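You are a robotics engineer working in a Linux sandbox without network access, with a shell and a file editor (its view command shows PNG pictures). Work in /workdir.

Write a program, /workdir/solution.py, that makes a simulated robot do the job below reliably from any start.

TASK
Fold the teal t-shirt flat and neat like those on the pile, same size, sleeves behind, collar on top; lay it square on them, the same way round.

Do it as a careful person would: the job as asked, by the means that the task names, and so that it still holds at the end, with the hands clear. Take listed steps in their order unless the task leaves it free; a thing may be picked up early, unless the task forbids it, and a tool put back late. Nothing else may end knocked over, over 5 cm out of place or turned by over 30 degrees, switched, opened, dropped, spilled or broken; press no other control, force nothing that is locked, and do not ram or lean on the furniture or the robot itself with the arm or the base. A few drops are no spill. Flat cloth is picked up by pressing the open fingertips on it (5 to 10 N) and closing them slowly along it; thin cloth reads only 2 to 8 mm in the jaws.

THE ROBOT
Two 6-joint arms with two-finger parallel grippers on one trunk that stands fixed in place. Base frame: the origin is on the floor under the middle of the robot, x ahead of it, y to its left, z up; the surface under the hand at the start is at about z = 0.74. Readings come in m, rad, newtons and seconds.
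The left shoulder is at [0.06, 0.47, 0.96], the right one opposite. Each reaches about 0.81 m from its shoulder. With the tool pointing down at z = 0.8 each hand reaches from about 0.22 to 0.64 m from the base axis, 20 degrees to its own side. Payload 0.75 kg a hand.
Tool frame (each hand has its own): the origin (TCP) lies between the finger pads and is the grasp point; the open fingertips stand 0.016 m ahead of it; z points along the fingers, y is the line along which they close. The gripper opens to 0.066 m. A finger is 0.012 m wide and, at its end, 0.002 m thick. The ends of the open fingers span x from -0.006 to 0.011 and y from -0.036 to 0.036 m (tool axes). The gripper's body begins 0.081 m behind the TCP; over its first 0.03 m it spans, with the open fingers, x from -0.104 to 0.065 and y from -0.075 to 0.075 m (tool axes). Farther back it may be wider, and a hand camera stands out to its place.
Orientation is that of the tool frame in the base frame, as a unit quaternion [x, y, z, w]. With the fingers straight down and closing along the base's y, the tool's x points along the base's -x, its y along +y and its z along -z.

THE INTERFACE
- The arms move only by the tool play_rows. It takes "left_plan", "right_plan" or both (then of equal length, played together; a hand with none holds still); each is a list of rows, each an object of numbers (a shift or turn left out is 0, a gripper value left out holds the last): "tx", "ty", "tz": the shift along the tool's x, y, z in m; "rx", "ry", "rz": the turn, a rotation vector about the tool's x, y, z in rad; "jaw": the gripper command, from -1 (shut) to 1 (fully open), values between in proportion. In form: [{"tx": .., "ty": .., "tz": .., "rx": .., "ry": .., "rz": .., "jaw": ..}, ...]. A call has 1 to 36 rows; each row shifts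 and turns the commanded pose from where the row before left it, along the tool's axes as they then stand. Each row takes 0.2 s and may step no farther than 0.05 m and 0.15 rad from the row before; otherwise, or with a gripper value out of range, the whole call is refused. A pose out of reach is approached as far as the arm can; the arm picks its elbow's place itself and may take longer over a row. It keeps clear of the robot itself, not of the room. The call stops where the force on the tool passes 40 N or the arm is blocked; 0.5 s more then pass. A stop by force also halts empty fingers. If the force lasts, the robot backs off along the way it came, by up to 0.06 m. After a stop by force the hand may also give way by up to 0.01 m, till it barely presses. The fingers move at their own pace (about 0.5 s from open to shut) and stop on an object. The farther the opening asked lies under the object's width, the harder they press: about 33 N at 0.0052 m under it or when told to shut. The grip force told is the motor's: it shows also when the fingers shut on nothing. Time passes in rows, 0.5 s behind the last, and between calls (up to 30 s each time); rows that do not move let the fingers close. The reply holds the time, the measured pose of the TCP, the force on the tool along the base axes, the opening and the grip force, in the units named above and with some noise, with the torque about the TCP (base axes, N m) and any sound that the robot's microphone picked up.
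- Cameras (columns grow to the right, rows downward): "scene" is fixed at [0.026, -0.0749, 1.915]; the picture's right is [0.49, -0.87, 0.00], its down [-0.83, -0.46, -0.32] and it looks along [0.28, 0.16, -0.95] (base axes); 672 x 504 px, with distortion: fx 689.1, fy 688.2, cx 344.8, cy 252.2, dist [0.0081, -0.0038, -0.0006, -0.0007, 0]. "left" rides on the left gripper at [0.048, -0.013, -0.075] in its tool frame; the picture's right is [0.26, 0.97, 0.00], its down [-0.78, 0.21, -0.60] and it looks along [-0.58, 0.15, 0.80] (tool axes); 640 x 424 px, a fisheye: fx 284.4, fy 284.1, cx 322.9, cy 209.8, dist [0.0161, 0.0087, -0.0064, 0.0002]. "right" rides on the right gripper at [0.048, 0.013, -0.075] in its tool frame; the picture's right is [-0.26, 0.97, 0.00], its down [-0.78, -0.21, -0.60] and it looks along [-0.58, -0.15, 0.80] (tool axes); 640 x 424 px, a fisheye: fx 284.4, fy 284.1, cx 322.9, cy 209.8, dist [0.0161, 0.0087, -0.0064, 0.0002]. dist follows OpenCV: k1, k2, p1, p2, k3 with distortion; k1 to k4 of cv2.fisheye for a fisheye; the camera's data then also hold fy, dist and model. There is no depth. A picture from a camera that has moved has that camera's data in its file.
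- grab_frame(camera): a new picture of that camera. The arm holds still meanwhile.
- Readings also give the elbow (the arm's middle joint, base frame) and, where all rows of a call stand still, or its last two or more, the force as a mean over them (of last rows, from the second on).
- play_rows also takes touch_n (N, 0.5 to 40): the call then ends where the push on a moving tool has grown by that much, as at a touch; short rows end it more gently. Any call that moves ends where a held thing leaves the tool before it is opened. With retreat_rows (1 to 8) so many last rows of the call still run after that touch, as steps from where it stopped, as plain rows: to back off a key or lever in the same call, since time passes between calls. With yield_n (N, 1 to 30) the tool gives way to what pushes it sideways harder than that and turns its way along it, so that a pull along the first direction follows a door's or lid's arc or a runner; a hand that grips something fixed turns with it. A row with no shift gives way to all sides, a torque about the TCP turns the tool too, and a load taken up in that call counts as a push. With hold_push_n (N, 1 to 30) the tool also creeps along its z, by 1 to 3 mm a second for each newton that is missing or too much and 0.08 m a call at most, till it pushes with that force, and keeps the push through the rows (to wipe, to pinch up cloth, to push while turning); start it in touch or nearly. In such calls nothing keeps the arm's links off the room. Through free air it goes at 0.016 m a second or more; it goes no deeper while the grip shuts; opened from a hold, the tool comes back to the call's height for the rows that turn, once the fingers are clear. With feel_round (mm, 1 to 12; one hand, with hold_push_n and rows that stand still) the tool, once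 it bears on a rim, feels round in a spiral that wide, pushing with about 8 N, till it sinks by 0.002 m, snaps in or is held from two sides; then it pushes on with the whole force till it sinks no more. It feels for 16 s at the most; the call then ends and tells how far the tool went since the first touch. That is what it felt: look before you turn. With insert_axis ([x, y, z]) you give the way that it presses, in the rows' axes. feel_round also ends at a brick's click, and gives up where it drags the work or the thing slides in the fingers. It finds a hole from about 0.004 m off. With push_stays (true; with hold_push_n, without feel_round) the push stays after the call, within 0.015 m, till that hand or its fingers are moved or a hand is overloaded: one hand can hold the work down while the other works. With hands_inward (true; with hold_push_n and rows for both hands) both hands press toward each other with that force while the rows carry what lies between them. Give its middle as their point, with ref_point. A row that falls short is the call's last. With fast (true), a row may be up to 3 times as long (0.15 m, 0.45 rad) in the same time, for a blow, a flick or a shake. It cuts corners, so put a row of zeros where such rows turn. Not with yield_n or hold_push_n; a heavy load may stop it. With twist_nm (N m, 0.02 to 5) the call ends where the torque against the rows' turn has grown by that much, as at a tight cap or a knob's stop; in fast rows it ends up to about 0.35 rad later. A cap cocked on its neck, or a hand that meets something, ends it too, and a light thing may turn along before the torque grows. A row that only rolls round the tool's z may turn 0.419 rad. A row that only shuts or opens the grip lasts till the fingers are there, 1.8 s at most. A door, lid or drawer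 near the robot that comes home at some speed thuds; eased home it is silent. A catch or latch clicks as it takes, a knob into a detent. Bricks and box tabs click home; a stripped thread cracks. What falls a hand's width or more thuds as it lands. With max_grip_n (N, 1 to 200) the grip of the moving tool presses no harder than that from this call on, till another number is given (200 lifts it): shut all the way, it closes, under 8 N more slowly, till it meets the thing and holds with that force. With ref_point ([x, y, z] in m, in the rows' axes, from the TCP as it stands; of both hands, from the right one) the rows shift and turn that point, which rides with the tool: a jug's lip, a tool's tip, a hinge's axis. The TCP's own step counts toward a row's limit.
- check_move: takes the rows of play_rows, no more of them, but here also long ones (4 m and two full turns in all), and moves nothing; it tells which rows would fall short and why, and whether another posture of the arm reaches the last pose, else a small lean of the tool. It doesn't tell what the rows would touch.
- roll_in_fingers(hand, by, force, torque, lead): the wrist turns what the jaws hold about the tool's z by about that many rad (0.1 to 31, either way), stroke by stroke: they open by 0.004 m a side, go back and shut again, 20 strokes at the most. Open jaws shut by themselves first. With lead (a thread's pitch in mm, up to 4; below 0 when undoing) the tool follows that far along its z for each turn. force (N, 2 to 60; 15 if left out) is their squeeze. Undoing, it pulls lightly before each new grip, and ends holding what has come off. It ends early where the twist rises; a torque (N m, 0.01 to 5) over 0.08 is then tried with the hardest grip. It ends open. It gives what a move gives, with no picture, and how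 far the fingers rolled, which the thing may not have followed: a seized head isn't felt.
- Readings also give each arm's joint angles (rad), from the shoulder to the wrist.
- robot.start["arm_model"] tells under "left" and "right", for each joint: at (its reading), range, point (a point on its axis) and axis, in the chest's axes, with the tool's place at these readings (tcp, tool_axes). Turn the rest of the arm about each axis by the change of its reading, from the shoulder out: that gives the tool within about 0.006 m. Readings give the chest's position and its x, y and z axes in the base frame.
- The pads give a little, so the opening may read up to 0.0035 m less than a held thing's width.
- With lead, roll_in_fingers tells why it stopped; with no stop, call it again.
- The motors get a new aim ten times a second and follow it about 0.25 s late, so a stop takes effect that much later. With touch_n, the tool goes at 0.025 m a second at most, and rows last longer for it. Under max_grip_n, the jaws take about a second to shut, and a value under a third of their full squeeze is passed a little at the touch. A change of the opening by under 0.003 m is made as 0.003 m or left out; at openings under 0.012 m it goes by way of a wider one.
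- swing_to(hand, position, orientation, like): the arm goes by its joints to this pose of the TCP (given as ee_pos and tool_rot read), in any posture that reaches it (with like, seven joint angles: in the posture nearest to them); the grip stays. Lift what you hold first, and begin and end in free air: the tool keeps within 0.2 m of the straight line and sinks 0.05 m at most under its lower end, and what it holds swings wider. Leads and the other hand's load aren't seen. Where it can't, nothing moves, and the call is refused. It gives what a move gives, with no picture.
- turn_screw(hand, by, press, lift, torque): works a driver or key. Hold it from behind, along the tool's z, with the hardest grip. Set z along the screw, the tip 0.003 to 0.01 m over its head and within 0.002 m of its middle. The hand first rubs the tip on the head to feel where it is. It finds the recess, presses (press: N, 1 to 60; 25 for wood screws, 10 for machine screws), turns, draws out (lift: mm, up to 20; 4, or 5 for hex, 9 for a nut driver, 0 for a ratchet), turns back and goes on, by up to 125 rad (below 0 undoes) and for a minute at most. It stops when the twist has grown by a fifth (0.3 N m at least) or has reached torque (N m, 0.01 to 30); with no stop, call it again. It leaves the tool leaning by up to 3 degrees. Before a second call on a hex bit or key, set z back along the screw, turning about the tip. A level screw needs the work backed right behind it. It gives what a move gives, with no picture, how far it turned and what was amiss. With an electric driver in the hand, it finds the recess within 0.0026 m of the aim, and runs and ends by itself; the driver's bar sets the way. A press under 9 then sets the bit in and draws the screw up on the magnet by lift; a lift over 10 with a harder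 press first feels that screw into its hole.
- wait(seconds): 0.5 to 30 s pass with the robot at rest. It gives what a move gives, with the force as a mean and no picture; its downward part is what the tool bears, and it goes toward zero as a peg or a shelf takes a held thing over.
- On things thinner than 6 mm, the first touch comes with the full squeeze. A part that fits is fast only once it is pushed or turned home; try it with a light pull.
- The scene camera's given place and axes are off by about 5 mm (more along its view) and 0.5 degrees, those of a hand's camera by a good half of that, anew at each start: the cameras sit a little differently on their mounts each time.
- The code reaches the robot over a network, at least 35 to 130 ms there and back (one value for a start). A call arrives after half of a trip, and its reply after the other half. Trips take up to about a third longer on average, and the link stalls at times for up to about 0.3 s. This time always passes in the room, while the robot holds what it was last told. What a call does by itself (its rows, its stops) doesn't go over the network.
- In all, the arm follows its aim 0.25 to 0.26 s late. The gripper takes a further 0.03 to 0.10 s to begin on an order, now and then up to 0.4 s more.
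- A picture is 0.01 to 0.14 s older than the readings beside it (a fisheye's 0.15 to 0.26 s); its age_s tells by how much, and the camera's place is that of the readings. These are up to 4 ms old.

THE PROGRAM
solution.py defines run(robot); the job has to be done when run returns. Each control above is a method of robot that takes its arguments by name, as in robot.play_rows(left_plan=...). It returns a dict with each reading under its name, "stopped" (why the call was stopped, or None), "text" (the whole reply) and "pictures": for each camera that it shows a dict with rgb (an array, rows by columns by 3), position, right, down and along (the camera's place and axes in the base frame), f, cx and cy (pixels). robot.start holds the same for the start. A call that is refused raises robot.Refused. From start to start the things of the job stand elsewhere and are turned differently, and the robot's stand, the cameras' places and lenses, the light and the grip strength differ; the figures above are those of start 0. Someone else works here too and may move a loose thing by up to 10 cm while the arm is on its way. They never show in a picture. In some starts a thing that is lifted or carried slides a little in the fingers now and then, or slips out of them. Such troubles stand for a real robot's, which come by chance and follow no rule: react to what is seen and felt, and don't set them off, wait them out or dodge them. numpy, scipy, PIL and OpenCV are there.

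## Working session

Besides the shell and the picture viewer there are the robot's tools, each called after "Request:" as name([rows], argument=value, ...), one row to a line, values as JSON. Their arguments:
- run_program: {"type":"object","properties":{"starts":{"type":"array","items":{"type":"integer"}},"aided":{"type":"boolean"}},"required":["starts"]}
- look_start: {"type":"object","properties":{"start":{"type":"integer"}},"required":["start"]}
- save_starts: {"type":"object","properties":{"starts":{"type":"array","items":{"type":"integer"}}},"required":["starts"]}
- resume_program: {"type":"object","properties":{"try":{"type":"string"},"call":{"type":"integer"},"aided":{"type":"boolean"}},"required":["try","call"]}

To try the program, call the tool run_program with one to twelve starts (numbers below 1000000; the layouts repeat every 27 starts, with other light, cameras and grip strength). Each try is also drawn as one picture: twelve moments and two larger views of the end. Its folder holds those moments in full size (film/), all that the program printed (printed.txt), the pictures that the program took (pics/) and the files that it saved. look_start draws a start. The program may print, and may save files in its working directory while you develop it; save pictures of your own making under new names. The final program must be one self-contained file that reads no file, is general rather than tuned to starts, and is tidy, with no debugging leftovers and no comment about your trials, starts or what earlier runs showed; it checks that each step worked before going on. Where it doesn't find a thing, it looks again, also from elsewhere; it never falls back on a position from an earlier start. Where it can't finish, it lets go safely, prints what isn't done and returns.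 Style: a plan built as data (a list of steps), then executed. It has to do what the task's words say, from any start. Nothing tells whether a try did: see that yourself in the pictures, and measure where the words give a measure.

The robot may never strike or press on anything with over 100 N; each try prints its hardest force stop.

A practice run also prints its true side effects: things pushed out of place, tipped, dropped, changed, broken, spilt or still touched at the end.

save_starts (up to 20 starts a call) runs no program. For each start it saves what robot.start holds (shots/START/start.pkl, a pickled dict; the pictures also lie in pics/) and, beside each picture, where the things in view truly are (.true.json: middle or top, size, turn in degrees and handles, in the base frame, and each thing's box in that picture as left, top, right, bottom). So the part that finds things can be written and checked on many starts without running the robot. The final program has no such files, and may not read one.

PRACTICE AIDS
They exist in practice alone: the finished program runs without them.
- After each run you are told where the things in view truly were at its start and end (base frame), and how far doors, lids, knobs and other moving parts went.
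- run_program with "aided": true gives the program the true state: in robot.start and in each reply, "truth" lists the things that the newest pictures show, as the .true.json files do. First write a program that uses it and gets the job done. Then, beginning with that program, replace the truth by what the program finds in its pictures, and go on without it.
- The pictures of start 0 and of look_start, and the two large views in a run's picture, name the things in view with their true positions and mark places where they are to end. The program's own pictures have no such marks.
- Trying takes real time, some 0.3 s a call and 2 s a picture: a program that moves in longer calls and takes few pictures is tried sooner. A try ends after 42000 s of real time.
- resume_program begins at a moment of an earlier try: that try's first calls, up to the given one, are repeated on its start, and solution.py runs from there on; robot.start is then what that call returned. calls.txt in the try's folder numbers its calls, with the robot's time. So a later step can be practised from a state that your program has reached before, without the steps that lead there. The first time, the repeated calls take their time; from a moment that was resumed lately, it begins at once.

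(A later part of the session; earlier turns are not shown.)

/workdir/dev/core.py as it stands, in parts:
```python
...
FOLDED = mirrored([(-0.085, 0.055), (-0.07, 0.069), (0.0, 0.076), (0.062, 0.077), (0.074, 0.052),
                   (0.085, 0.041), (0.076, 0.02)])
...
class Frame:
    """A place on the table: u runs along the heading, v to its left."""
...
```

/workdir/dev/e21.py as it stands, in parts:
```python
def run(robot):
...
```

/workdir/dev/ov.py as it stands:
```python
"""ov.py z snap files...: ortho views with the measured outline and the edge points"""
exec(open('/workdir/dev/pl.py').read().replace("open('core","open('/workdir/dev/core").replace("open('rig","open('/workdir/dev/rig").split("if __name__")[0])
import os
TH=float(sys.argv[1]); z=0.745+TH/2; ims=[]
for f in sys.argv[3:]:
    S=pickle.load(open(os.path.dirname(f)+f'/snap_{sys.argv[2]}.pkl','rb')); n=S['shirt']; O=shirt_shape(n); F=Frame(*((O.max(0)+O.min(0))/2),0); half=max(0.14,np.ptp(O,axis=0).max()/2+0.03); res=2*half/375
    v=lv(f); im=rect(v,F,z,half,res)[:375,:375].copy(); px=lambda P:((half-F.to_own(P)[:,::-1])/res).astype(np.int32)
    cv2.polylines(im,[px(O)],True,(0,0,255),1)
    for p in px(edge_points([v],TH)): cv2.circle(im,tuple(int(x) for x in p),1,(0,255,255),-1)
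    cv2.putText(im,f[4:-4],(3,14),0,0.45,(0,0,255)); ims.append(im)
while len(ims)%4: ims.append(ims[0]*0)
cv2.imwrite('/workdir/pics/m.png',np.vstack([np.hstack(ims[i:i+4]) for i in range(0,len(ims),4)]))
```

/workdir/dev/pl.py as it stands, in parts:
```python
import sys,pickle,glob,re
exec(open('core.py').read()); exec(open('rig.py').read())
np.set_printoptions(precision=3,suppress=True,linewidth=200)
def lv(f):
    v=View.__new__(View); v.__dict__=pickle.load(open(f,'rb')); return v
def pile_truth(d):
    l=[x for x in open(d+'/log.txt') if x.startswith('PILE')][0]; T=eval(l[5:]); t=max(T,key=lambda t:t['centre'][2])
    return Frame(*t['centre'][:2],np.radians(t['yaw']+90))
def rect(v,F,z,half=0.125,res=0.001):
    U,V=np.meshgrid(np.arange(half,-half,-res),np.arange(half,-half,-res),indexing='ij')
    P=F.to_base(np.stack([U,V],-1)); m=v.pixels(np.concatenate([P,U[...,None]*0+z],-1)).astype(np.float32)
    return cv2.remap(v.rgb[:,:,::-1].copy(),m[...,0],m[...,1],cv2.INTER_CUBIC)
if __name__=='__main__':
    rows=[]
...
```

Request:
run_program(starts=[0,1,3,14,18,26,9,21,4,7,12,22], aided=true)

```text
start 0: the program ran to its end; ended at 383 s after 262 calls; force stops 0; side effects: none; picture: runs/029_start0/film.png
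truly, at the start (base frame, m): teal t-shirt middle [0.407, 0.119, 0.742], its own corners (two of the hem, then the upper outer ends) [[0.21, 0.006, 0.742], [0.241, 0.273, 0.745], [0.518, 0.316, 0.743], [0.47, -0.099, 0.743]], the middle of its top edge [0.566, 0.1, 0.742], 100% lying open; folded teal t-shirt middle [0.454, -0.296, 0.77], turned -77.0 degrees; folded teal t-shirt middle [0.454, -0.299, 0.75], turned -79.0 degrees
truly, at the end (base frame, m): teal t-shirt middle [0.447, -0.283, 0.795], its own corners (two of the hem, then the upper outer ends) [[0.507, -0.227, 0.788], [0.52, -0.325, 0.792], [0.491, -0.233, 0.792], [0.498, -0.324, 0.802]], the middle of its top edge [0.529, -0.248, 0.782], 27% lying open; folded teal t-shirt middle [0.449, -0.281, 0.77], turned -76.0 degrees; folded teal t-shirt middle [0.449, -0.284, 0.75], turned -79.0 degrees

start 1: the program ran to its end; ended at 369 s after 261 calls; force stops 0; side effects: none; picture: runs/029_start1/film.png
truly, at the start (base frame, m): teal t-shirt middle [0.375, 0.033, 0.742], its own corners (two of the hem, then the upper outer ends) [[0.194, -0.104, 0.742], [0.191, 0.165, 0.745], [0.46, 0.243, 0.743], [0.465, -0.175, 0.743]], the middle of its top edge [0.535, 0.035, 0.742], 100% lying open; folded teal t-shirt middle [0.444, -0.388, 0.77], turned -122.0 degrees; folded teal t-shirt middle [0.436, -0.393, 0.75], turned -124.0 degrees
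truly, at the end (base frame, m): teal t-shirt middle [0.432, -0.382, 0.793], its own corners (two of the hem, then the upper outer ends) [[0.502, -0.394, 0.785], [0.459, -0.449, 0.787], [0.51, -0.412, 0.781], [0.451, -0.442, 0.796]], the middle of its top edge [0.521, -0.411, 0.782], 30% lying open; folded teal t-shirt middle [0.444, -0.381, 0.77], turned -119.0 degrees; folded teal t-shirt middle [0.437, -0.387, 0.75], turned -122.0 degrees

start 3: the program ran to its end; ended at 404 s after 282 calls; force stops 0; side effects: none; picture: runs/029_start3/film.png
truly, at the start (base frame, m): teal t-shirt middle [0.43, 0.125, 0.742], its own corners (two of the hem, then the upper outer ends) [[0.241, -0.001, 0.742], [0.254, 0.268, 0.745], [0.527, 0.329, 0.743], [0.507, -0.088, 0.743]], the middle of its top edge [0.59, 0.117, 0.742], 100% lying open; folded teal t-shirt middle [0.387, -0.222, 0.77], turned -92.0 degrees; folded teal t-shirt middle [0.384, -0.233, 0.75], turned -95.0 degrees
truly, at the end (base frame, m): teal t-shirt middle [0.384, -0.217, 0.794], its own corners (two of the hem, then the upper outer ends) [[0.444, -0.22, 0.785], [0.458, -0.225, 0.785], [0.444, -0.166, 0.785], [0.438, -0.268, 0.794]], the middle of its top edge [0.471, -0.208, 0.782], 25% lying open; folded teal t-shirt middle [0.386, -0.215, 0.77], turned -92.0 degrees; folded teal t-shirt middle [0.383, -0.227, 0.75], turned -94.0 degrees
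TROUBLE flap2 the right hand has no cloth

start 14: the program ran to its end; ended at 375 s after 261 calls; force stops 0; side effects: none; picture: runs/029_start14/film.png
truly, at the start (base frame, m): teal t-shirt middle [0.497, 0.073, 0.742], its own corners (two of the hem, then the upper outer ends) [[0.332, -0.082, 0.742], [0.3, 0.185, 0.745], [0.559, 0.292, 0.743], [0.609, -0.124, 0.743]], the middle of its top edge [0.656, 0.093, 0.742], 100% lying open; folded teal t-shirt middle [0.507, -0.236, 0.77], turned -67.0 degrees; folded teal t-shirt middle [0.507, -0.239, 0.75], turned -70.0 degrees
truly, at the end (base frame, m): teal t-shirt middle [0.492, -0.238, 0.793], its own corners (two of the hem, then the upper outer ends) [[0.538, -0.184, 0.791], [0.58, -0.279, 0.785], [0.535, -0.183, 0.793], [0.542, -0.273, 0.795]], the middle of its top edge [0.577, -0.195, 0.781], 29% lying open; folded teal t-shirt middle [0.494, -0.228, 0.77], turned -66.0 degrees; folded teal t-shirt middle [0.495, -0.231, 0.75], turned -69.0 degrees

start 18: the program ran to its end; ended at 384 s after 261 calls; force stops 0; side effects: none; picture: runs/029_start18/film.png
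truly, at the start (base frame, m): teal t-shirt middle [0.399, 0.023, 0.742], its own corners (two of the hem, then the upper outer ends) [[0.234, -0.133, 0.742], [0.202, 0.135, 0.745], [0.46, 0.242, 0.743], [0.511, -0.174, 0.743]], the middle of its top edge [0.558, 0.043, 0.742], 100% lying open; folded teal t-shirt middle [0.328, -0.321, 0.77], turned -83.0 degrees; folded teal t-shirt middle [0.328, -0.326, 0.75], turned -86.0 degrees
truly, at the end (base frame, m): teal t-shirt middle [0.331, -0.318, 0.793], its own corners (two of the hem, then the upper outer ends) [[0.4, -0.268, 0.79], [0.398, -0.362, 0.79], [0.379, -0.287, 0.788], [0.405, -0.331, 0.781]], the middle of its top edge [0.416, -0.318, 0.782], 28% lying open; folded teal t-shirt middle [0.329, -0.318, 0.77], turned -82.0 degrees; folded teal t-shirt middle [0.33, -0.32, 0.75], turned -85.0 degrees

start 26: the program ran to its end; ended at 428 s after 276 calls; force stops 0; side effects: club pile was pushed out of place; picture: runs/029_start26/film.png
truly, at the start (base frame, m): teal t-shirt middle [0.376, -0.117, 0.742], its own corners (two of the hem, then the upper outer ends) [[0.208, -0.269, 0.742], [0.181, -0.001, 0.745], [0.442, 0.1, 0.743], [0.484, -0.316, 0.743]], the middle of its top edge [0.536, -0.101, 0.742], 100% lying open; folded teal t-shirt middle [0.34, -0.521, 0.77], turned -100.0 degrees; folded teal t-shirt middle [0.335, -0.536, 0.75], turned -103.0 degrees
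truly, at the end (base frame, m): teal t-shirt middle [0.337, 0.124, 0.752], its own corners (two of the hem, then the upper outer ends) [[0.284, 0.118, 0.756], [0.276, 0.155, 0.743], [0.313, 0.181, 0.75], [0.284, 0.087, 0.746]], the middle of its top edge [0.258, 0.153, 0.742], 26% lying open; folded teal t-shirt middle [0.372, -0.098, 0.77], turned -86.0 degrees; folded teal t-shirt middle [0.372, -0.106, 0.75], turned -88.0 degrees
TROUBLE onpile the right hand has no cloth
TROUBLE onpile the right hand has no cloth
TROUBLE onpile the right hand has no cloth

start 9: the program ran to its end; ended at 375 s after 261 calls; force stops 0; side effects: none; picture: runs/029_start9/film.png
truly, at the start (base frame, m): teal t-shirt middle [0.489, 0.145, 0.742], its own corners (two of the hem, then the upper outer ends) [[0.315, 0.0, 0.742], [0.299, 0.269, 0.745], [0.564, 0.359, 0.743], [0.589, -0.058, 0.743]], the middle of its top edge [0.649, 0.155, 0.742], 100% lying open
truly, at the end (base frame, m): teal t-shirt middle [0.576, -0.245, 0.792], its own corners (two of the hem, then the upper outer ends) [[0.574, -0.131, 0.756], [0.646, -0.235, 0.789], [0.612, -0.196, 0.785], [0.649, -0.252, 0.793]], the middle of its top edge [0.659, -0.217, 0.775], 31% lying open; folded teal t-shirt middle [0.568, -0.242, 0.77], turned -61.0 degrees; folded teal t-shirt middle [0.567, -0.248, 0.75], turned -63.0 degrees

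start 21: the program ran to its end; ended at 441 s after 304 calls; force stops 0; side effects: none; picture: runs/029_start21/film.png
truly, at the start (base frame, m): teal t-shirt middle [0.453, 0.015, 0.742], its own corners (two of the hem, then the upper outer ends) [[0.277, -0.128, 0.742], [0.264, 0.141, 0.745], [0.53, 0.228, 0.743], [0.55, -0.19, 0.743]], the middle of its top edge [0.613, 0.023, 0.742], 100% lying open; folded teal t-shirt middle [0.457, -0.418, 0.77], turned -117.0 degrees; folded teal t-shirt middle [0.45, -0.426, 0.75], turned -119.0 degrees
truly, at the end (base frame, m): teal t-shirt middle [0.473, -0.407, 0.794], its own corners (two of the hem, then the upper outer ends) [[0.562, -0.368, 0.78], [0.5, -0.481, 0.783], [0.548, -0.418, 0.779], [0.526, -0.439, 0.795]], the middle of its top edge [0.552, -0.422, 0.781], 29% lying open; folded teal t-shirt middle [0.457, -0.403, 0.77], turned -112.0 degrees; folded teal t-shirt middle [0.451, -0.414, 0.75], turned -115.0 degrees
TROUBLE onpile the right hand has no cloth
TROUBLE onpile a move was cut short

start 4: the program ran to its end; ended at 293 s after 207 calls; force stops 1, the hardest at 54 N; side effects: none; picture: runs/029_start4/film.png
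truly, at the start (base frame, m): teal t-shirt middle [0.436, 0.083, 0.742], its own corners (two of the hem, then the upper outer ends) [[0.232, -0.016, 0.742], [0.281, 0.249, 0.745], [0.56, 0.273, 0.743], [0.484, -0.138, 0.743]], the middle of its top edge [0.594, 0.054, 0.742], 100% lying open; folded teal t-shirt middle [0.383, -0.227, 0.77], turned -98.0 degrees; folded teal t-shirt middle [0.378, -0.242, 0.75], turned -100.0 degrees
truly, at the end (base frame, m): teal t-shirt middle [0.473, 0.033, 0.748], its own corners (two of the hem, then the upper outer ends) [[0.314, 0.053, 0.754], [0.313, 0.009, 0.765], [0.58, -0.022, 0.756], [0.573, 0.096, 0.753]], the middle of its top edge [0.625, 0.029, 0.742], 43% lying open; folded teal t-shirt middle [0.383, -0.227, 0.77], turned -98.0 degrees; folded teal t-shirt middle [0.378, -0.242, 0.75], turned -100.0 degrees
TROUBLE half the left hand has no cloth
TROUBLE half the left hand has no cloth
TROUBLE half the left hand has no cloth

start 7: the program ran to its end; ended at 419 s after 279 calls; force stops 0; side effects: none; picture: runs/029_start7/film.png
truly, at the start (base frame, m): teal t-shirt middle [0.436, -0.134, 0.742], its own corners (two of the hem, then the upper outer ends) [[0.237, -0.241, 0.742], [0.276, 0.025, 0.745], [0.553, 0.061, 0.743], [0.493, -0.353, 0.743]], the middle of its top edge [0.596, -0.157, 0.742], 100% lying open; folded teal t-shirt middle [0.403, -0.478, 0.77], turned -57.0 degrees; folded teal t-shirt middle [0.404, -0.487, 0.75], turned -60.0 degrees
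truly, at the end (base frame, m): teal t-shirt middle [0.406, -0.467, 0.791], its own corners (two of the hem, then the upper outer ends) [[0.434, -0.388, 0.787], [0.509, -0.492, 0.787], [0.476, -0.426, 0.781], [0.454, -0.471, 0.79]], the middle of its top edge [0.471, -0.409, 0.78], 31% lying open; folded teal t-shirt middle [0.403, -0.468, 0.77], turned -57.0 degrees; folded teal t-shirt middle [0.401, -0.472, 0.75], turned -60.0 degrees

start 12: the program ran to its end; ended at 390 s after 261 calls; force stops 0; side effects: none; picture: runs/029_start12/film.png
truly, at the start (base frame, m): teal t-shirt middle [0.427, 0.051, 0.742], its own corners (two of the hem, then the upper outer ends) [[0.263, -0.105, 0.742], [0.229, 0.162, 0.745], [0.487, 0.27, 0.743], [0.54, -0.145, 0.743]], the middle of its top edge [0.586, 0.071, 0.742], 100% lying open; folded teal t-shirt middle [0.509, -0.287, 0.77], turned -121.0 degrees; folded teal t-shirt middle [0.501, -0.292, 0.75], turned -124.0 degrees
truly, at the end (base frame, m): teal t-shirt middle [0.501, -0.285, 0.793], its own corners (two of the hem, then the upper outer ends) [[0.578, -0.292, 0.787], [0.521, -0.375, 0.785], [0.569, -0.295, 0.789], [0.525, -0.351, 0.798]], the middle of its top edge [0.575, -0.322, 0.778], 27% lying open; folded teal t-shirt middle [0.5, -0.274, 0.77], turned -116.0 degrees; folded teal t-shirt middle [0.492, -0.282, 0.75], turned -118.0 degrees

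start 22: the program ran to its end; ended at 385 s after 261 calls; force stops 0; side effects: none; picture: runs/029_start22/film.png
truly, at the start (base frame, m): teal t-shirt middle [0.417, -0.041, 0.742], its own corners (two of the hem, then the upper outer ends) [[0.239, -0.181, 0.742], [0.23, 0.088, 0.745], [0.498, 0.171, 0.743], [0.511, -0.247, 0.743]], the middle of its top edge [0.577, -0.036, 0.742], 100% lying open; folded teal t-shirt middle [0.404, -0.407, 0.77], turned -50.0 degrees; folded teal t-shirt middle [0.405, -0.417, 0.75], turned -53.0 degrees
truly, at the end (base frame, m): teal t-shirt middle [0.418, -0.401, 0.795], its own corners (two of the hem, then the upper outer ends) [[0.467, -0.37, 0.785], [0.499, -0.406, 0.782], [0.452, -0.34, 0.791], [0.496, -0.397, 0.793]], the middle of its top edge [0.487, -0.358, 0.777], 27% lying open; folded teal t-shirt middle [0.401, -0.395, 0.77], turned -51.0 degrees; folded teal t-shirt middle [0.401, -0.403, 0.75], turned -54.0 degrees
```

```bash
cd /workdir/runs; for s in 0 9 14 7 1 21 18 12 3 4 26 22; do echo "== $s $(grep VARIANT 029_start$s/log.txt)"; grep -E '^(PPROBE (hang|laid)|PROBE round|TROUB)' 029_start$s/log.txt | cut -c1-170; grep '^found' 029_start$s/log.txt | tail -2; done; python3 ../dev/endv.py 1 $(for s in 0 9 14 7 1 21 18 12 3 22; do echo 029_start$s; done); cat > ../dev/endv.py <<'E'
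"""endv.py which dirs: top views of the end in the true pile frame (which: indices like 012)"""
exec(open('/workdir/dev/pl.py').read().replace("open('core","open('/workdir/dev/core").replace("open('rig","open('/workdir/dev/rig").split("if __name__")[0])
ims=[]; N=6
for d in sys.argv[2:]:
    l=[x for x in open(d+'/log.txt') if x.startswith('PPROBE laid')]
    if not l: continue
    x,y,a=eval(l[-1].split()[2]); F=Frame(x,y,np.radians(a)); fs=sorted(glob.glob(d+'/v*_end_right.pkl'))[-3:] or sorted(glob.glob(d+'/v*_mid_right.pkl'))[-3:]
    for k in sys.argv[1]:
        im=rect(lv(fs[int(k)]),F,0.797,res=0.00085)[:294,:294].copy(); P=((0.125-FOLDED[:,::-1])/0.00085).astype(np.int32); cv2.polylines(im,[P],True,(0,0,255),1); cv2.putText(im,d.split('/')[-1],(3,14),0,0.5,(0,0,255)); ims.append(im)
while len(ims)%N: ims.append(ims[0]*0)
cv2.imwrite('/workdir/pics/e.png',np.vstack([np.hstack(ims[i:i+N]) for i in range(0,len(ims),N)]))
E
python3 ../dev/endv.py 012 $(for s in 0 9 14 7 1 21 18 12 3 22; do echo 029_start$s; done)
```

```text
== 0 VARIANT a n
PROBE round (335,0,4) (335,6,4) (283,-49,17) (278,63,11) (344,-2,2) top 43
PPROBE hang (0.377,-0.103,5.0) 2 (101,19,33) (90,-42,40) (107,36,60) (116,-58,79) (125,6,20) (110,-2,112) top 202
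PPROBE laid (0.377,-0.103,5.0) 2 (71,42,9) (59,-55,11) (54,41,12) (38,-48,23) (87,18,1) (-1,4,16) top 34
PPROBE laid (0.449,-0.281,14.0) 2 (69,38,8) (58,-59,12) (52,36,12) (37,-53,22) (85,12,2) (-2,-1,15) top 32
found (0.194,0.040,-3.0) [ 58.  76.  58.  67. 182.] 212 246
found (0.634,0.035,164.3) [ 64.  75.  60.  66. 188.] 197 230
== 9 VARIANT a n
PROBE round (350,1,7) (350,12,3) (296,-47,11) (291,65,9) (352,1,2) top 44
PPROBE hang (0.366,-0.103,2.0) 2 (101,68,24) (90,-24,31) (113,37,58) (122,-45,54) (131,0,17) (112,0,105) top 195
PPROBE laid (0.366,-0.103,2.0) 2 (60,94,-22) (70,-27,9) (59,22,5) (64,-43,13) (92,-13,-4) (3,-1,13) top 37
PPROBE laid (0.568,-0.242,29.0) 2 (59,94,-24) (71,-31,9) (60,18,5) (65,-48,13) (91,-22,-5) (5,-6,12) top 38
found (0.197,0.033,0.9) [ 58.  75.  54.  70. 188.] 223 286
found (0.641,0.043,165.8) [ 55.  75.  52.  72. 193.] 203 271
== 14 VARIANT a d
PROBE round (342,-14,4) (326,5,4) (293,-52,14) (279,56,11) (350,-2,2) top 39
PPROBE hang (0.376,-0.098,8.0) 2 (123,6,52) (127,-64,45) (132,33,67) (158,-61,92) (150,-8,23) (143,-9,120) top 210
PPROBE laid (0.376,-0.098,8.0) 2 (56,27,9) (55,-78,5) (54,29,11) (24,-54,17) (88,1,1) (-6,-3,14) top 32
PPROBE laid (0.494,-0.228,24.0) 2 (58,22,11) (57,-81,5) (55,24,13) (25,-60,15) (89,-3,1) (-5,-8,13) top 33
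found (0.196,0.018,2.9) [ 65.  74.  62.  69. 178.] 262 286
found (0.632,0.048,166.9) [ 65.  74.  65.  68. 180.] 285 299
== 7 VARIANT a d
PROBE round (350,0,4) (341,11,4) (294,-46,11) (290,49,8) (351,0,2) top 34
PPROBE hang (0.367,-0.102,7.0) 2 (140,25,34) (123,-65,32) (130,0,32) (155,-40,78) (156,5,21) (143,-3,108) top 200
PPROBE laid (0.367,-0.102,7.0) 2 (71,48,8) (74,-78,7) (83,-5,1) (41,-31,10) (91,11,1) (3,0,11) top 31
PPROBE laid (0.403,-0.468,33.0) 2 (69,50,7) (75,-77,7) (84,-4,1) (41,-30,10) (89,12,0) (3,0,11) top 31
found (0.198,0.033,-0.2) [ 57.  78.  62.  76. 183.] 193 235
found (0.629,0.027,163.8) [ 61.  78.  62.  74. 188.] 194 241
== 1 VARIANT b n
PROBE round (340,6,4) (325,3,5) (298,-55,12) (293,55,8) (348,-7,2) top 40
PPROBE hang (0.379,-0.097,4.0) 2 (96,5,40) (92,-31,47) (104,14,39) (117,-49,74) (131,9,23) (107,-4,113) top 200
PPROBE laid (0.379,-0.097,4.0) 2 (56,18,5) (45,-49,8) (71,7,1) (36,-48,17) (82,13,2) (-10,-5,13) top 35
PPROBE laid (0.444,-0.381,-29.0) 2 (57,16,5) (46,-52,7) (72,4,1) (35,-49,16) (81,11,2) (-10,-6,13) top 36
found (0.194,0.021,2.1) [ 45.  79.  51.  73. 188.] 229 305
found (0.629,0.031,163.9) [ 50.  77.  53.  71. 191.] 242 302
== 21 VARIANT b n
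PROBE round (350,-3,8) (334,1,7) (294,-51,14) (290,55,6) (345,0,2) top 39
TROUBLE the right hand has no cloth
TROUBLE a move was cut short
PPROBE hang (0.371,-0.106,3.0) 2 (90,62,20) (89,-40,30) (103,36,35) (118,-20,44) (124,17,15) (111,1,100) top 197
PPROBE laid (0.371,-0.106,3.0) 2 (83,73,-1) (71,-52,3) (90,22,-2) (77,-4,16) (96,21,0) (17,5,16) top 35
PPROBE laid (0.457,-0.403,-22.0) 2 (84,71,0) (69,-56,3) (89,20,-1) (77,-7,15) (95,17,1) (16,2,14) top 33
found (0.614,0.045,166.3) [ 50.  74.  44.  75. 192.] 197 269
found (0.614,0.075,171.8) [ 43.  76.  37.  77. 192.] 193 271
== 18 VARIANT b d
PROBE round (325,29,13) (335,-2,3) (302,-39,12) (297,61,9) (348,0,2) top 40
PPROBE hang (0.372,-0.097,6.0) 2 (137,21,30) (127,-31,36) (146,35,61) (148,-37,45) (165,-2,21) (143,0,107) top 197
PPROBE laid (0.372,-0.097,6.0) 2 (78,40,10) (63,-51,10) (55,24,8) (76,-23,1) (88,-10,0) (4,0,14) top 34
PPROBE laid (0.329,-0.318,8.0) 2 (77,39,10) (62,-53,10) (53,23,8) (73,-23,1) (86,-12,2) (1,0,13) top 33
found (0.193,0.031,-0.5) [ 55.  85.  43.  68. 183.] 187 236
found (0.633,0.043,164.1) [ 51.  83.  48.  65. 189.] 205 254
== 12 VARIANT b d
PROBE round (330,12,14) (334,4,3) (292,-57,16) (290,61,12) (346,-3,2) top 37
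PPROBE hang (0.377,-0.094,5.0) 2 (129,0,38) (117,-51,39) (143,35,57) (148,-61,68) (159,-2,23) (142,-5,112) top 200
PPROBE laid (0.377,-0.094,5.0) 2 (77,18,8) (64,-78,7) (69,12,10) (55,-56,19) (87,-6,0) (4,-7,14) top 34
PPROBE laid (0.500,-0.274,-26.0) 2 (77,18,7) (63,-81,5) (71,11,9) (56,-58,18) (88,-10,-2) (5,-9,13) top 34
found (0.194,0.023,2.1) [ 48.  74.  46.  71. 180.] 224 286
found (0.633,0.036,164.0) [ 48.  75.  48.  66. 189.] 214 260
== 3 VARIANT c n
TROUBLE the right hand has no cloth
PROBE round (331,29,17) (319,30,10) (302,-56,22) (294,61,15) (346,1,2) top 38
PPROBE hang (0.386,-0.211,-2.0) 2 (83,-9,59) (125,-14,52) (95,54,70) (137,-42,83) (137,21,45) (115,3,129) top 217
PPROBE laid (0.386,-0.211,-2.0) 2 (58,-1,5) (73,-4,5) (57,51,2) (54,-47,14) (87,13,0) (0,0,16) top 39
PPROBE laid (0.386,-0.215,-2.0) 2 (58,-2,5) (72,-7,5) (56,50,5) (53,-51,14) (84,9,2) (-1,-2,14) top 39
found (0.194,0.022,2.6) [ 37.  58.  44.  81. 186.] 204 288
found (0.626,-0.024,154.6) [ 37.  70.  41.  68. 190.] 232 267
== 4 VARIANT c n
TROUBLE the left hand has no cloth
TROUBLE the left hand has no cloth
TROUBLE the left hand has no cloth
found (0.277,0.033,-0.8) [ 39.  77.  45.  67. -10.] 346 415
found (0.276,0.032,-0.7) [ 40.  76.  45.  67. -10.] 346 415
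== 26 VARIANT c d
PROBE round (312,26,16) (335,-9,3) (309,-45,11) (305,51,6) (351,-2,2) top 35
TROUBLE the right hand has no cloth
TROUBLE the right hand has no cloth
TROUBLE the right hand has no cloth
found (0.599,0.025,159.8) [ 31.  83.  33.  76. 187.] 222 269
found (0.587,0.030,159.9) [ 29.  84.  31.  77. 186.] 218 273
== 22 VARIANT c d
PROBE round (314,27,20) (316,26,8) (295,-53,14) (297,59,8) (340,0,2) top 40
PPROBE hang (0.378,-0.106,4.0) 2 (131,-16,46) (123,-49,44) (137,31,45) (149,-61,52) (161,-13,16) (142,-5,108) top 201
PPROBE laid (0.378,-0.106,4.0) 2 (67,-21,6) (69,-68,2) (77,11,11) (74,-59,14) (92,-23,-5) (11,-12,16) top 36
PPROBE laid (0.401,-0.395,39.0) 2 (67,-22,5) (69,-70,2) (74,10,11) (72,-61,13) (90,-25,-3) (9,-15,15) top 34
found (0.193,0.022,2.4) [ 39.  76.  40.  76. 186.] 187 254
found (0.628,0.016,160.6) [ 41.  76.  37.  71. 184.] 212 280
```

View /workdir/pics/e.png

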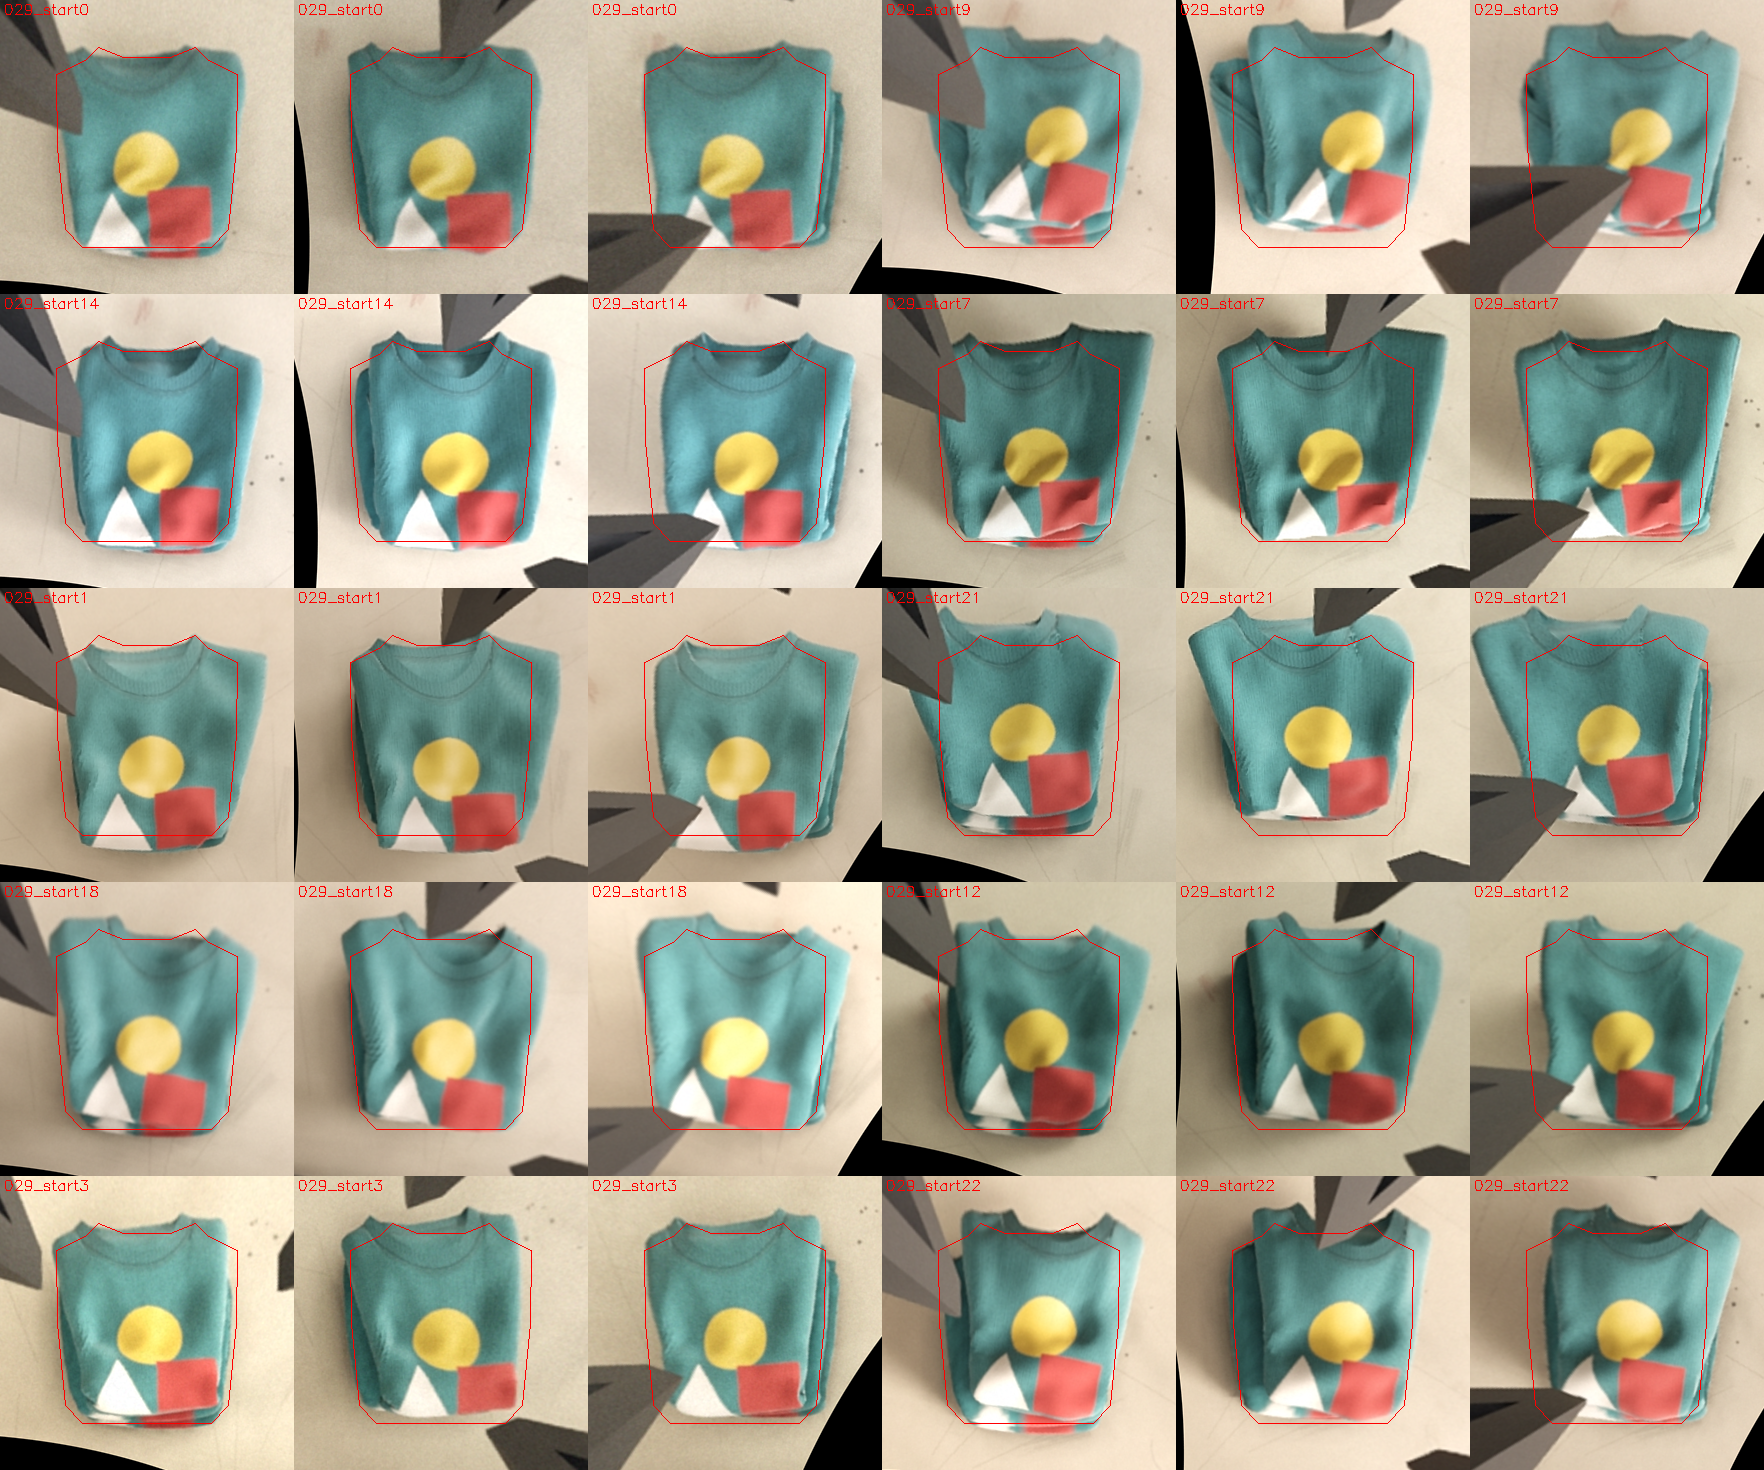

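```bash
cd /workdir/runs; f(){ cut -c1-190 029_start$1/log.txt | sed -n "/===== $2/,/===== $3/p" | grep -v '^end\|^look\|^up\|^pile  \|^over\|^mid\|^topile\|TRUE FRAME\|TRUTH\|^SNAP'; }; echo 26; f 26 'onpile 0' 'onpile 2'; echo 21; f 21 'onpile 0' 'onpile 2'; echo 3; f 3 'round 0' 'onpile 0'; f 3 'flap2 0' 'flap2 1'; echo 4; f 4 'half 0' 'half 2'; grep -B3 -i 'force' 029_start4/log.txt | cut -c1-250 | head -20
```

```text
26
===== onpile 0 {'drag': 0.06, 'dip': 0.035}
hover 190 124 228 [0.8 1.3]
aim left [ 1.3 -1. ]
aim right [-4.1 -1.4]
down     t=329/1581 l xy=[0.465 0.119] h=5.5 a=[ 70. -11. -13.] d=[ 2.5 -2.   1.5] F=[-0.3, 1.3, 13.4] w=36.3 g=0
down     t=329/1581 r xy=[0.439 0.038] h=3.5 a=[-111.    1.   18.] d=[ 1.6  0.7 -0.5] F=[0.2, -0.6, 12.7] w=36.7 g=0
down     t=330/1597 l xy=[0.465 0.119] h=5.5 a=[ 70. -11. -13.] d=[ 2.5 -2.   1.5] F=[0.4, 0.8, 12.7] w=36.3 g=0
down     t=330/1597 r xy=[0.439 0.038] h=3.0 a=[-111.    1.   18.] d=[ 1.6  0.7 -0.5] F=[1.7, -0.8, 13.4] w=36.7 g=1
close    t=332/1648 l xy=[0.45  0.122] h=7.8 a=[ 70. -11. -14.] d=[ 2.4 -5.   5.7] F=[4.9, -2.2, 7.1] w=4.7 g=33
close    t=332/1648 r xy=[0.43  0.039] h=5.2 a=[-111.    1.   18.] d=[ 8.3 -4.   3.5] F=[7.8, 7.3, 7.0] w=0.0 g=1
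TROUBLE the right hand has no cloth
close    t=333/1676 l xy=[0.45  0.121] h=9.4 a=[ 69. -11. -14.] d=[ 2.8 -5.6  7.3] F=[-0.7, 1.0, 0.9] w=4.7 g=33
close    t=333/1676 r xy=[0.429 0.041] h=7.1 a=[-111.    1.   18.] d=[ 7.5 -2.3  5.5] F=[-1.2, -2.6, 1.0] w=0.0 g=1
close    t=335/1704 l xy=[0.45  0.122] h=9.2 a=[ 69. -11. -14.] d=[ 2.5 -5.5  7.1] F=[3.4, -1.9, -0.7] w=29.6 g=0
close    t=335/1704 r xy=[0.427 0.042] h=5.9 a=[-111.    1.   18.] d=[ 5.3 -1.   4.3] F=[4.1, 3.6, -1.1] w=29.8 g=0
found (0.611,0.018,158.9) [ 36.  83.  38.  75. 189.] 225 273
===== onpile 1 {'drag': 0.06, 'dip': 0.035}
hover 179 119 221 [2.4 1.5]
aim left [ 4.  -1.4]
aim right [-7.  -1.7]
down     t=366/1776 l xy=[0.45  0.126] h=5.2 a=[ 69. -11. -13.] d=[ 2.7 -1.7  1.2] F=[4.1, 0.3, 14.5] w=35.7 g=1
down     t=366/1776 r xy=[0.428 0.042] h=3.0 a=[-111.    0.   17.] d=[ 2.9  0.1 -1. ] F=[3.1, 1.4, 13.1] w=36.3 g=1
down     t=367/1795 l xy=[0.45  0.126] h=5.2 a=[ 69. -11. -13.] d=[ 2.7 -1.7  1.2] F=[2.8, -0.8, 14.0] w=35.5 g=0
down     t=367/1795 r xy=[0.428 0.042] h=2.9 a=[-111.    0.   17.] d=[ 2.7  0.3 -0.1] F=[4.3, 2.7, 13.7] w=36.3 g=1
close    t=369/1843 l xy=[0.437 0.129] h=7.0 a=[ 69. -11. -14.] d=[ 4.9 -3.7  4.9] F=[7.4, -4.7, 6.7] w=7.2 g=13
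close    t=369/1843 r xy=[0.419 0.044] h=5.2 a=[-112.    1.   17.] d=[ 8.1 -3.1  4.1] F=[8.6, 6.9, 7.0] w=0.0 g=26
TROUBLE the right hand has no cloth
close    t=370/1869 l xy=[0.436 0.13 ] h=7.2 a=[ 69. -11. -14.] d=[ 3.7 -3.3  5.1] F=[3.3, -1.4, 0.5] w=7.0 g=13
close    t=370/1869 r xy=[0.418 0.044] h=4.9 a=[-112.    1.   17.] d=[ 7.5 -2.8  3.8] F=[2.4, 1.7, 2.0] w=0.0 g=26
close    t=371/1897 l xy=[0.436 0.129] h=8.2 a=[ 69. -11. -14.] d=[ 3.7 -3.9  6.1] F=[2.7, -1.0, -1.5] w=30.0 g=0
close    t=371/1897 r xy=[0.415 0.046] h=5.4 a=[-112.    1.   17.] d=[ 4.8 -1.7  4.2] F=[-0.9, -1.1, -0.1] w=29.6 g=0
found (0.599,0.025,159.8) [ 31.  83.  33.  76. 187.] 222 269
===== onpile 2 {'drag': 0.06, 'dip': 0.035}
21
===== onpile 0 {'drag': 0.03, 'dip': 0.015}
hover 173 148 255 [-2.6  1.7]
aim left [-1.3 -0.9]
aim right [-1.6 -0.8]
down     t=307/1487 l xy=[0.461 0.128] h=2.5 a=[ 75. -10. -14.] d=[-0.9  1.1 -1.5] F=[-2.1, 2.9, 11.6] w=35.8 g=0
down     t=307/1487 r xy=[0.444 0.041] h=3.4 a=[-105.   -0.   21.] d=[ 4.8 -0.9 -0.6] F=[-6.4, -8.7, 12.7] w=36.2 g=0
down     t=308/1502 l xy=[0.461 0.128] h=3.0 a=[ 75. -10. -14.] d=[-0.3  0.7  0.5] F=[-2.2, 2.8, 13.7] w=35.8 g=0
down     t=308/1502 r xy=[0.444 0.041] h=2.8 a=[-105.   -0.   21.] d=[ 5.  -0.7 -0.6] F=[-5.4, -7.2, 12.5] w=36.2 g=0
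close    t=310/1545 l xy=[0.449 0.132] h=4.4 a=[ 76. -10. -15.] d=[2.3 0.3 3.8] F=[6.8, -3.5, 5.2] w=3.8 g=12
close    t=310/1545 r xy=[0.434 0.042] h=5.2 a=[-106.    0.   21.] d=[10.  -3.5  3.6] F=[3.3, 2.3, 5.7] w=0.0 g=25
TROUBLE the right hand has no cloth
close    t=311/1571 l xy=[0.448 0.131] h=5.2 a=[ 75. -10. -15.] d=[ 1.7 -0.3  4.6] F=[7.7, -4.7, -1.0] w=2.4 g=7
close    t=311/1571 r xy=[0.43  0.044] h=5.9 a=[-105.   -0.   21.] d=[ 6.4 -1.5  4.3] F=[-1.0, -1.4, 1.0] w=0.0 g=25
close    t=312/1592 l xy=[0.447 0.13 ] h=4.9 a=[ 75. -10. -14.] d=[ 0.5 -1.4  4.3] F=[1.7, -1.6, -0.4] w=30.4 g=0
close    t=312/1592 r xy=[0.43  0.045] h=5.7 a=[-105.   -0.   21.] d=[ 6.3 -1.   4.2] F=[0.8, 0.9, -1.1] w=29.8 g=0
found (0.614,0.045,166.3) [ 50.  74.  44.  75. 192.] 197 269
===== onpile 1 {'drag': 0.03, 'dip': 0.015}
hover 155 132 248 [-3.4  3.6]
aim left [-0.4 -1.7]
aim right [-9.7 -2.6]
down     t=342/1656 l xy=[0.438 0.134] h=2.6 a=[ 77. -10. -14.] d=[-0.9  0.3 -1.4] F=[0.3, 0.9, 10.4] w=35.6 g=0
down     t=342/1656 r xy=[0.432 0.044] h=1.7 a=[-104.   -1.   19.] d=[ 4.4 -2.5 -2.3] F=[-5.6, -7.4, 12.4] w=36.4 g=0
down     t=342/1671 l xy=[0.439 0.133] h=3.1 a=[ 77. -10. -15.] d=[-0.2 -0.2  0.5] F=[-1.6, 2.1, 12.9] w=35.6 g=0
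down     t=342/1671 r xy=[0.432 0.045] h=2.4 a=[-104.   -1.   19.] d=[ 4.8 -2.1  0.7] F=[-5.1, -9.2, 13.7] w=36.4 g=1
close    t=344/1719 l xy=[0.426 0.136] h=4.6 a=[ 77.  -9. -15.] d=[ 2.9 -1.2  3.9] F=[3.8, -1.8, 6.6] w=3.2 g=32
close    t=344/1719 r xy=[0.423 0.048] h=4.7 a=[-104.   -1.   20.] d=[10.7 -2.   4.8] F=[7.8, 8.6, 7.0] w=3.6 g=3
lift     t=347/1770 l xy=[0.406 0.14 ] h=71.2 a=[ 77.  -4. -15.] d=[ -82.5  190.9 -146. ] F=[-1.6, 2.6, -0.3] w=2.8 g=32
lift     t=347/1770 r xy=[0.389 0.054] h=70.7 a=[-104.    4.   15.] d=[-104.4  192.8 -146.5] F=[2.5, 3.5, 0.2] w=0.0 g=25
     | stopped in row 7 (right hand): the held thing left the tool; the commanded pose is now the measured one
TROUBLE a move was cut short
lift     t=348/1792 l xy=[0.406 0.138] h=22.5 a=[ 76.  -4. -16.] d=[ 0.1 -2.2  2.5] F=[1.0, -0.5, 2.2] w=2.8 g=32
lift     t=348/1792 r xy=[0.39  0.055] h=61.2 a=[-104.    4.   16.] d=[1.3 1.2 3.2] F=[1.2, 0.5, 2.5] w=0.0 g=25
lift     t=349/1813 l xy=[0.407 0.138] h=21.9 a=[ 76.  -4. -16.] d=[ 0.6 -1.8  1.9] F=[0.4, -0.2, 1.3] w=29.8 g=0
lift     t=349/1813 r xy=[0.389 0.053] h=56.5 a=[-103.    3.   15.] d=[-0.3 -0.9 -1.5] F=[-2.9, -4.8, 1.5] w=30.0 g=0
found (0.614,0.075,171.8) [ 43.  76.  37.  77. 192.] 193 271
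===== onpile 2 {'drag': 0.03, 'dip': 0.015}
3
===== round 0 {}
hover 113 95 125 [-1.9  0.6]
down     t=276/1247 l xy=[0.469 0.019] h=14.7 a=[-58.   4.  -6.] d=[ 6.8 -5.7 10.7] F=[2.0, -2.5, 4.1] w=66.0 g=0
down     t=277/1263 l xy=[0.469 0.019] h=14.2 a=[-58.   4.  -6.] d=[ 7.  -5.9 10.2] F=[2.6, -1.9, 3.8] w=66.0 g=0
shove    t=285/1435 l xy=[0.376 0.106] h=13.8 a=[107.   1.  -1.] d=[ 5.6 -4.4  9.8] F=[-0.2, -1.0, 1.2] w=66.0 g=0
found (0.626,-0.024,154.6) [ 37.  70.  41.  68. 190.] 232 267
PROBE round (331,29,17) (319,30,10) (302,-56,22) (294,61,15) (346,1,2) top 38
===== fetch 0 {}
pile (0.391,-0.222,-1.2)
down     t=316/1482 r xy=[ 0.395 -0.214] h=42.9 a=[9. 3. 2.] d=[4.1 7.8 4.9] F=[0.2, 0.5, 3.3] w=64.5 g=0
down     t=317/1482 r xy=[ 0.394 -0.215] h=42.1 a=[9. 3. 2.] d=[3.3 7.2 4.1] F=[1.0, 0.4, 1.6] w=64.5 g=0
slide    t=321/1486 r xy=[ 0.373 -0.088] h=42.1 a=[15.  2.  2.] d=[2.7 7.4 4.1] F=[-3.4, -3.8, 0.8] w=64.5 g=0
pile (0.391,-0.210,-0.6)
PPROBE fetch (0.386,-0.211,-2.0) 2 (-82,300,-23) (-71,294,-30) (-21,367,-18) (-60,256,-25) (-84,331,-38) (-10,297,-27) top -2
===== onpile 0 {'drag': 0.03, 'dip': 0.015}
===== flap2 0 {'next_to_pile': False, 'widths': (0.046, 0.084)}
goal (0.305,0.035,0.0)
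hover 194 156 289 [0.3 1.1]
aim left [-1.2  1. ]
aim right [1.6 0.4]
down     t=165/618 l xy=[0.587 0.197] h=7.9 a=[-7.  2. -4.] d=[ 4.4 -6.   5.9] F=[0.6, -0.3, 2.1] w=30.2 g=0
down     t=165/618 r xy=[0.323 0.149] h=5.9 a=[42. 26. 20.] d=[-0.3  8.1  3.9] F=[-1.6, -5.6, 1.2] w=34.3 g=0
down     t=166/630 l xy=[0.587 0.197] h=7.9 a=[-7.  2. -4.] d=[ 4.4 -6.   5.9] F=[0.7, -0.4, 1.9] w=30.2 g=0
down     t=166/630 r xy=[0.323 0.149] h=5.9 a=[42. 26. 20.] d=[-0.3  8.1  3.9] F=[-1.2, -5.4, 2.3] w=34.3 g=0
close    t=168/669 l xy=[0.583 0.186] h=2.9 a=[-7.  1. -4.] d=[ 1.4 -4.5  1.6] F=[-8.0, 4.8, 0.7] w=2.0 g=8
close    t=168/669 r xy=[0.33  0.137] h=4.4 a=[42. 26. 20.] d=[-3.1  7.1  3.3] F=[4.0, 11.6, 0.6] w=0.0 g=25
TROUBLE the right hand has no cloth
close    t=169/697 l xy=[0.587 0.184] h=11.6 a=[-6.  2. -4.] d=[ 5.5 -6.7 10.4] F=[-1.2, 1.8, 0.4] w=2.0 g=7
close    t=169/697 r xy=[0.331 0.14 ] h=13.9 a=[42. 26. 20.] d=[-1.2 10.8 12.7] F=[-0.1, 0.0, -3.3] w=0.0 g=26
close    t=170/715 l xy=[0.585 0.185] h=8.3 a=[-6.  1. -4.] d=[ 4.2 -5.5  7.1] F=[-6.7, 3.9, -0.1] w=30.0 g=0
close    t=170/715 r xy=[0.332 0.142] h=15.8 a=[42. 26. 21.] d=[-0.5 12.4 14.7] F=[3.1, 12.0, -3.6] w=30.0 g=0
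found (0.305,0.013,-4.7) [300. 300.  47.  64. -10.] 494 536
===== flap2 1 {'next_to_pile': False, 'widths': (0.046, 0.084)}
4
===== half 0 {}
hover 201 181 202 [ 6.1 -0.6]
aim left [4.9 0.6]
aim right [ 5.8 -1.3]
down     t=204/937 l xy=[0.298 0.068] h=1.2 a=[ 89.   8. -18.] d=[ 3.  -0.6 -1.8] F=[-2.5, 4.6, 10.6] w=28.3 g=0
down     t=204/937 r xy=[ 0.295 -0.005] h=0.5 a=[-90.   8.  18.] d=[-0.4  0.4 -2.5] F=[-2.4, -6.9, 9.5] w=27.7 g=0
down     t=205/949 l xy=[0.299 0.068] h=1.2 a=[ 89.   8. -18.] d=[ 3.7 -0.2  0. ] F=[-3.6, 5.7, 13.2] w=28.4 g=0
down     t=205/949 r xy=[ 0.296 -0.006] h=0.5 a=[-91.   8.  18.] d=[ 0.5 -0.1  0. ] F=[-2.4, -6.6, 12.0] w=27.8 g=0
close    t=207/984 l xy=[0.304 0.063] h=-0.3 a=[ 89.   8. -18.] d=[-3.3 -5.5  0.5] F=[-4.4, 4.1, 11.2] w=0.0 g=26
close    t=207/984 r xy=[ 0.302 -0.002] h=-0.1 a=[-90.   8.  18.] d=[-5.8  3.3  1.4] F=[-4.4, -5.0, 12.2] w=3.8 g=5
TROUBLE the left hand has no cloth
close    t=208/1004 l xy=[0.308 0.064] h=-0.4 a=[ 89.   8. -18.] d=[ 1.  -4.2  0.3] F=[-1.5, 0.6, 4.5] w=0.0 g=26
close    t=208/1004 r xy=[ 0.307 -0.003] h=1.6 a=[-91.   8.  18.] d=[-0.2  3.1  3. ] F=[-2.3, -3.7, 3.4] w=3.8 g=4
close    t=209/1019 l xy=[0.316 0.066] h=1.1 a=[ 90.   8. -18.] d=[ 8.8 -2.2  1.8] F=[0.6, -0.2, 4.5] w=29.7 g=0
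close    t=209/1019 r xy=[ 0.308 -0.003] h=1.6 a=[-90.   8.  18.] d=[0.2 2.9 3. ] F=[-1.1, -1.2, 2.0] w=29.7 g=0
found (0.279,0.032,-0.6) [ 39.  77.  45.  67. -10.] 352 418
===== half 1 {}
hover 137 160 186 [16.  -1.4]
aim left [11.8 -0.3]
aim right [12.6  0.3]
down     t=237/1063 l xy=[0.294 0.067] h=0.3 a=[ 89.   8. -18.] d=[ 3.  -0.7 -2.7] F=[-1.7, 4.0, 10.0] w=27.7 g=0
down     t=237/1063 r xy=[ 0.291 -0.003] h=0.9 a=[-91.   8.  18.] d=[-0.2  0.8 -2.1] F=[-1.2, -2.1, 7.7] w=28.3 g=0
down     t=238/1071 l xy=[0.294 0.067] h=0.3 a=[ 89.   8. -18.] d=[ 3.  -0.7  0. ] F=[-3.2, 8.2, 17.3] w=27.7 g=0
down     t=238/1071 r xy=[ 0.291 -0.003] h=1.0 a=[-91.   8.  18.] d=[-0.2  1.   0.1] F=[-1.8, -5.0, 11.0] w=28.4 g=0
close    t=240/1097 l xy=[0.287 0.065] h=-1.3 a=[ 88.   6. -17.] d=[-16.2  -2.7   0.4] F=[-16.5, 18.0, 28.2] w=0.0 g=26
close    t=240/1097 r xy=[ 0.297 -0.001] h=0.4 a=[-90.   8.  18.] d=[-5.9  3.   1.4] F=[-4.0, -5.3, 12.9] w=0.6 g=33
TROUBLE the left hand has no cloth
close    t=241/1114 l xy=[0.293 0.061] h=-1.0 a=[ 88.   7. -18.] d=[-10.3  -6.6   0.7] F=[-10.8, 9.8, 15.3] w=0.0 g=26
close    t=241/1114 r xy=[0.301 0.   ] h=1.6 a=[-90.   8.  18.] d=[-2.8  4.   2.6] F=[-2.7, -3.2, 3.8] w=0.6 g=33
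close    t=242/1128 l xy=[0.308 0.062] h=1.3 a=[ 90.   9. -19.] d=[ 5.  -6.1  2.9] F=[-2.4, 1.5, 8.5] w=30.5 g=0
close    t=242/1128 r xy=[ 0.304 -0.   ] h=2.1 a=[-91.   8.  18.] d=[0.2 3.3 3.1] F=[-2.6, -2.3, 3.7] w=29.5 g=0
found (0.277,0.033,-0.8) [ 39.  77.  45.  67. -10.] 346 415
===== half 2 {}
down     t=271/1181 r xy=[ 0.284 -0.002] h=0.7 a=[-91.   8.  18.] d=[-2.3  0.5  0.1] F=[-2.7, -3.1, 9.7] w=27.9 g=1
close    t=273/1203 l xy=[0.281 0.066] h=-1.5 a=[ 88.   6. -17.] d=[-17.9  -2.5  -0. ] F=[-1.1, 1.2, 3.7] w=0.1 g=0
close    t=273/1203 r xy=[ 0.292 -0.   ] h=0.4 a=[-90.   8.  18.] d=[-7.2  2.6  1.8] F=[1.0, 0.5, 4.0] w=1.5 g=32
     | stopped in row 6 (left hand): the force on the tool passed its limit at 54 N (the readings are from after the stop); the commanded pose is now the measured one
```

```bash
cd /workdir/runs; python3 - <<'E'
import glob,subprocess
fs=[]
for s in (0,9,14,7,1,21,18,12,3,26,22):
    r=glob.glob(f'029_start{s}/v*_round_scene.pkl')[0]; n=int(r.split('/v')[1][:3])
    fs.append(glob.glob(f'029_start{s}/v{n-3:03d}_*')[0])
subprocess.run(['python3','../dev/ov.py','0.022','round']+fs)
E
```

```text
(no output)
```

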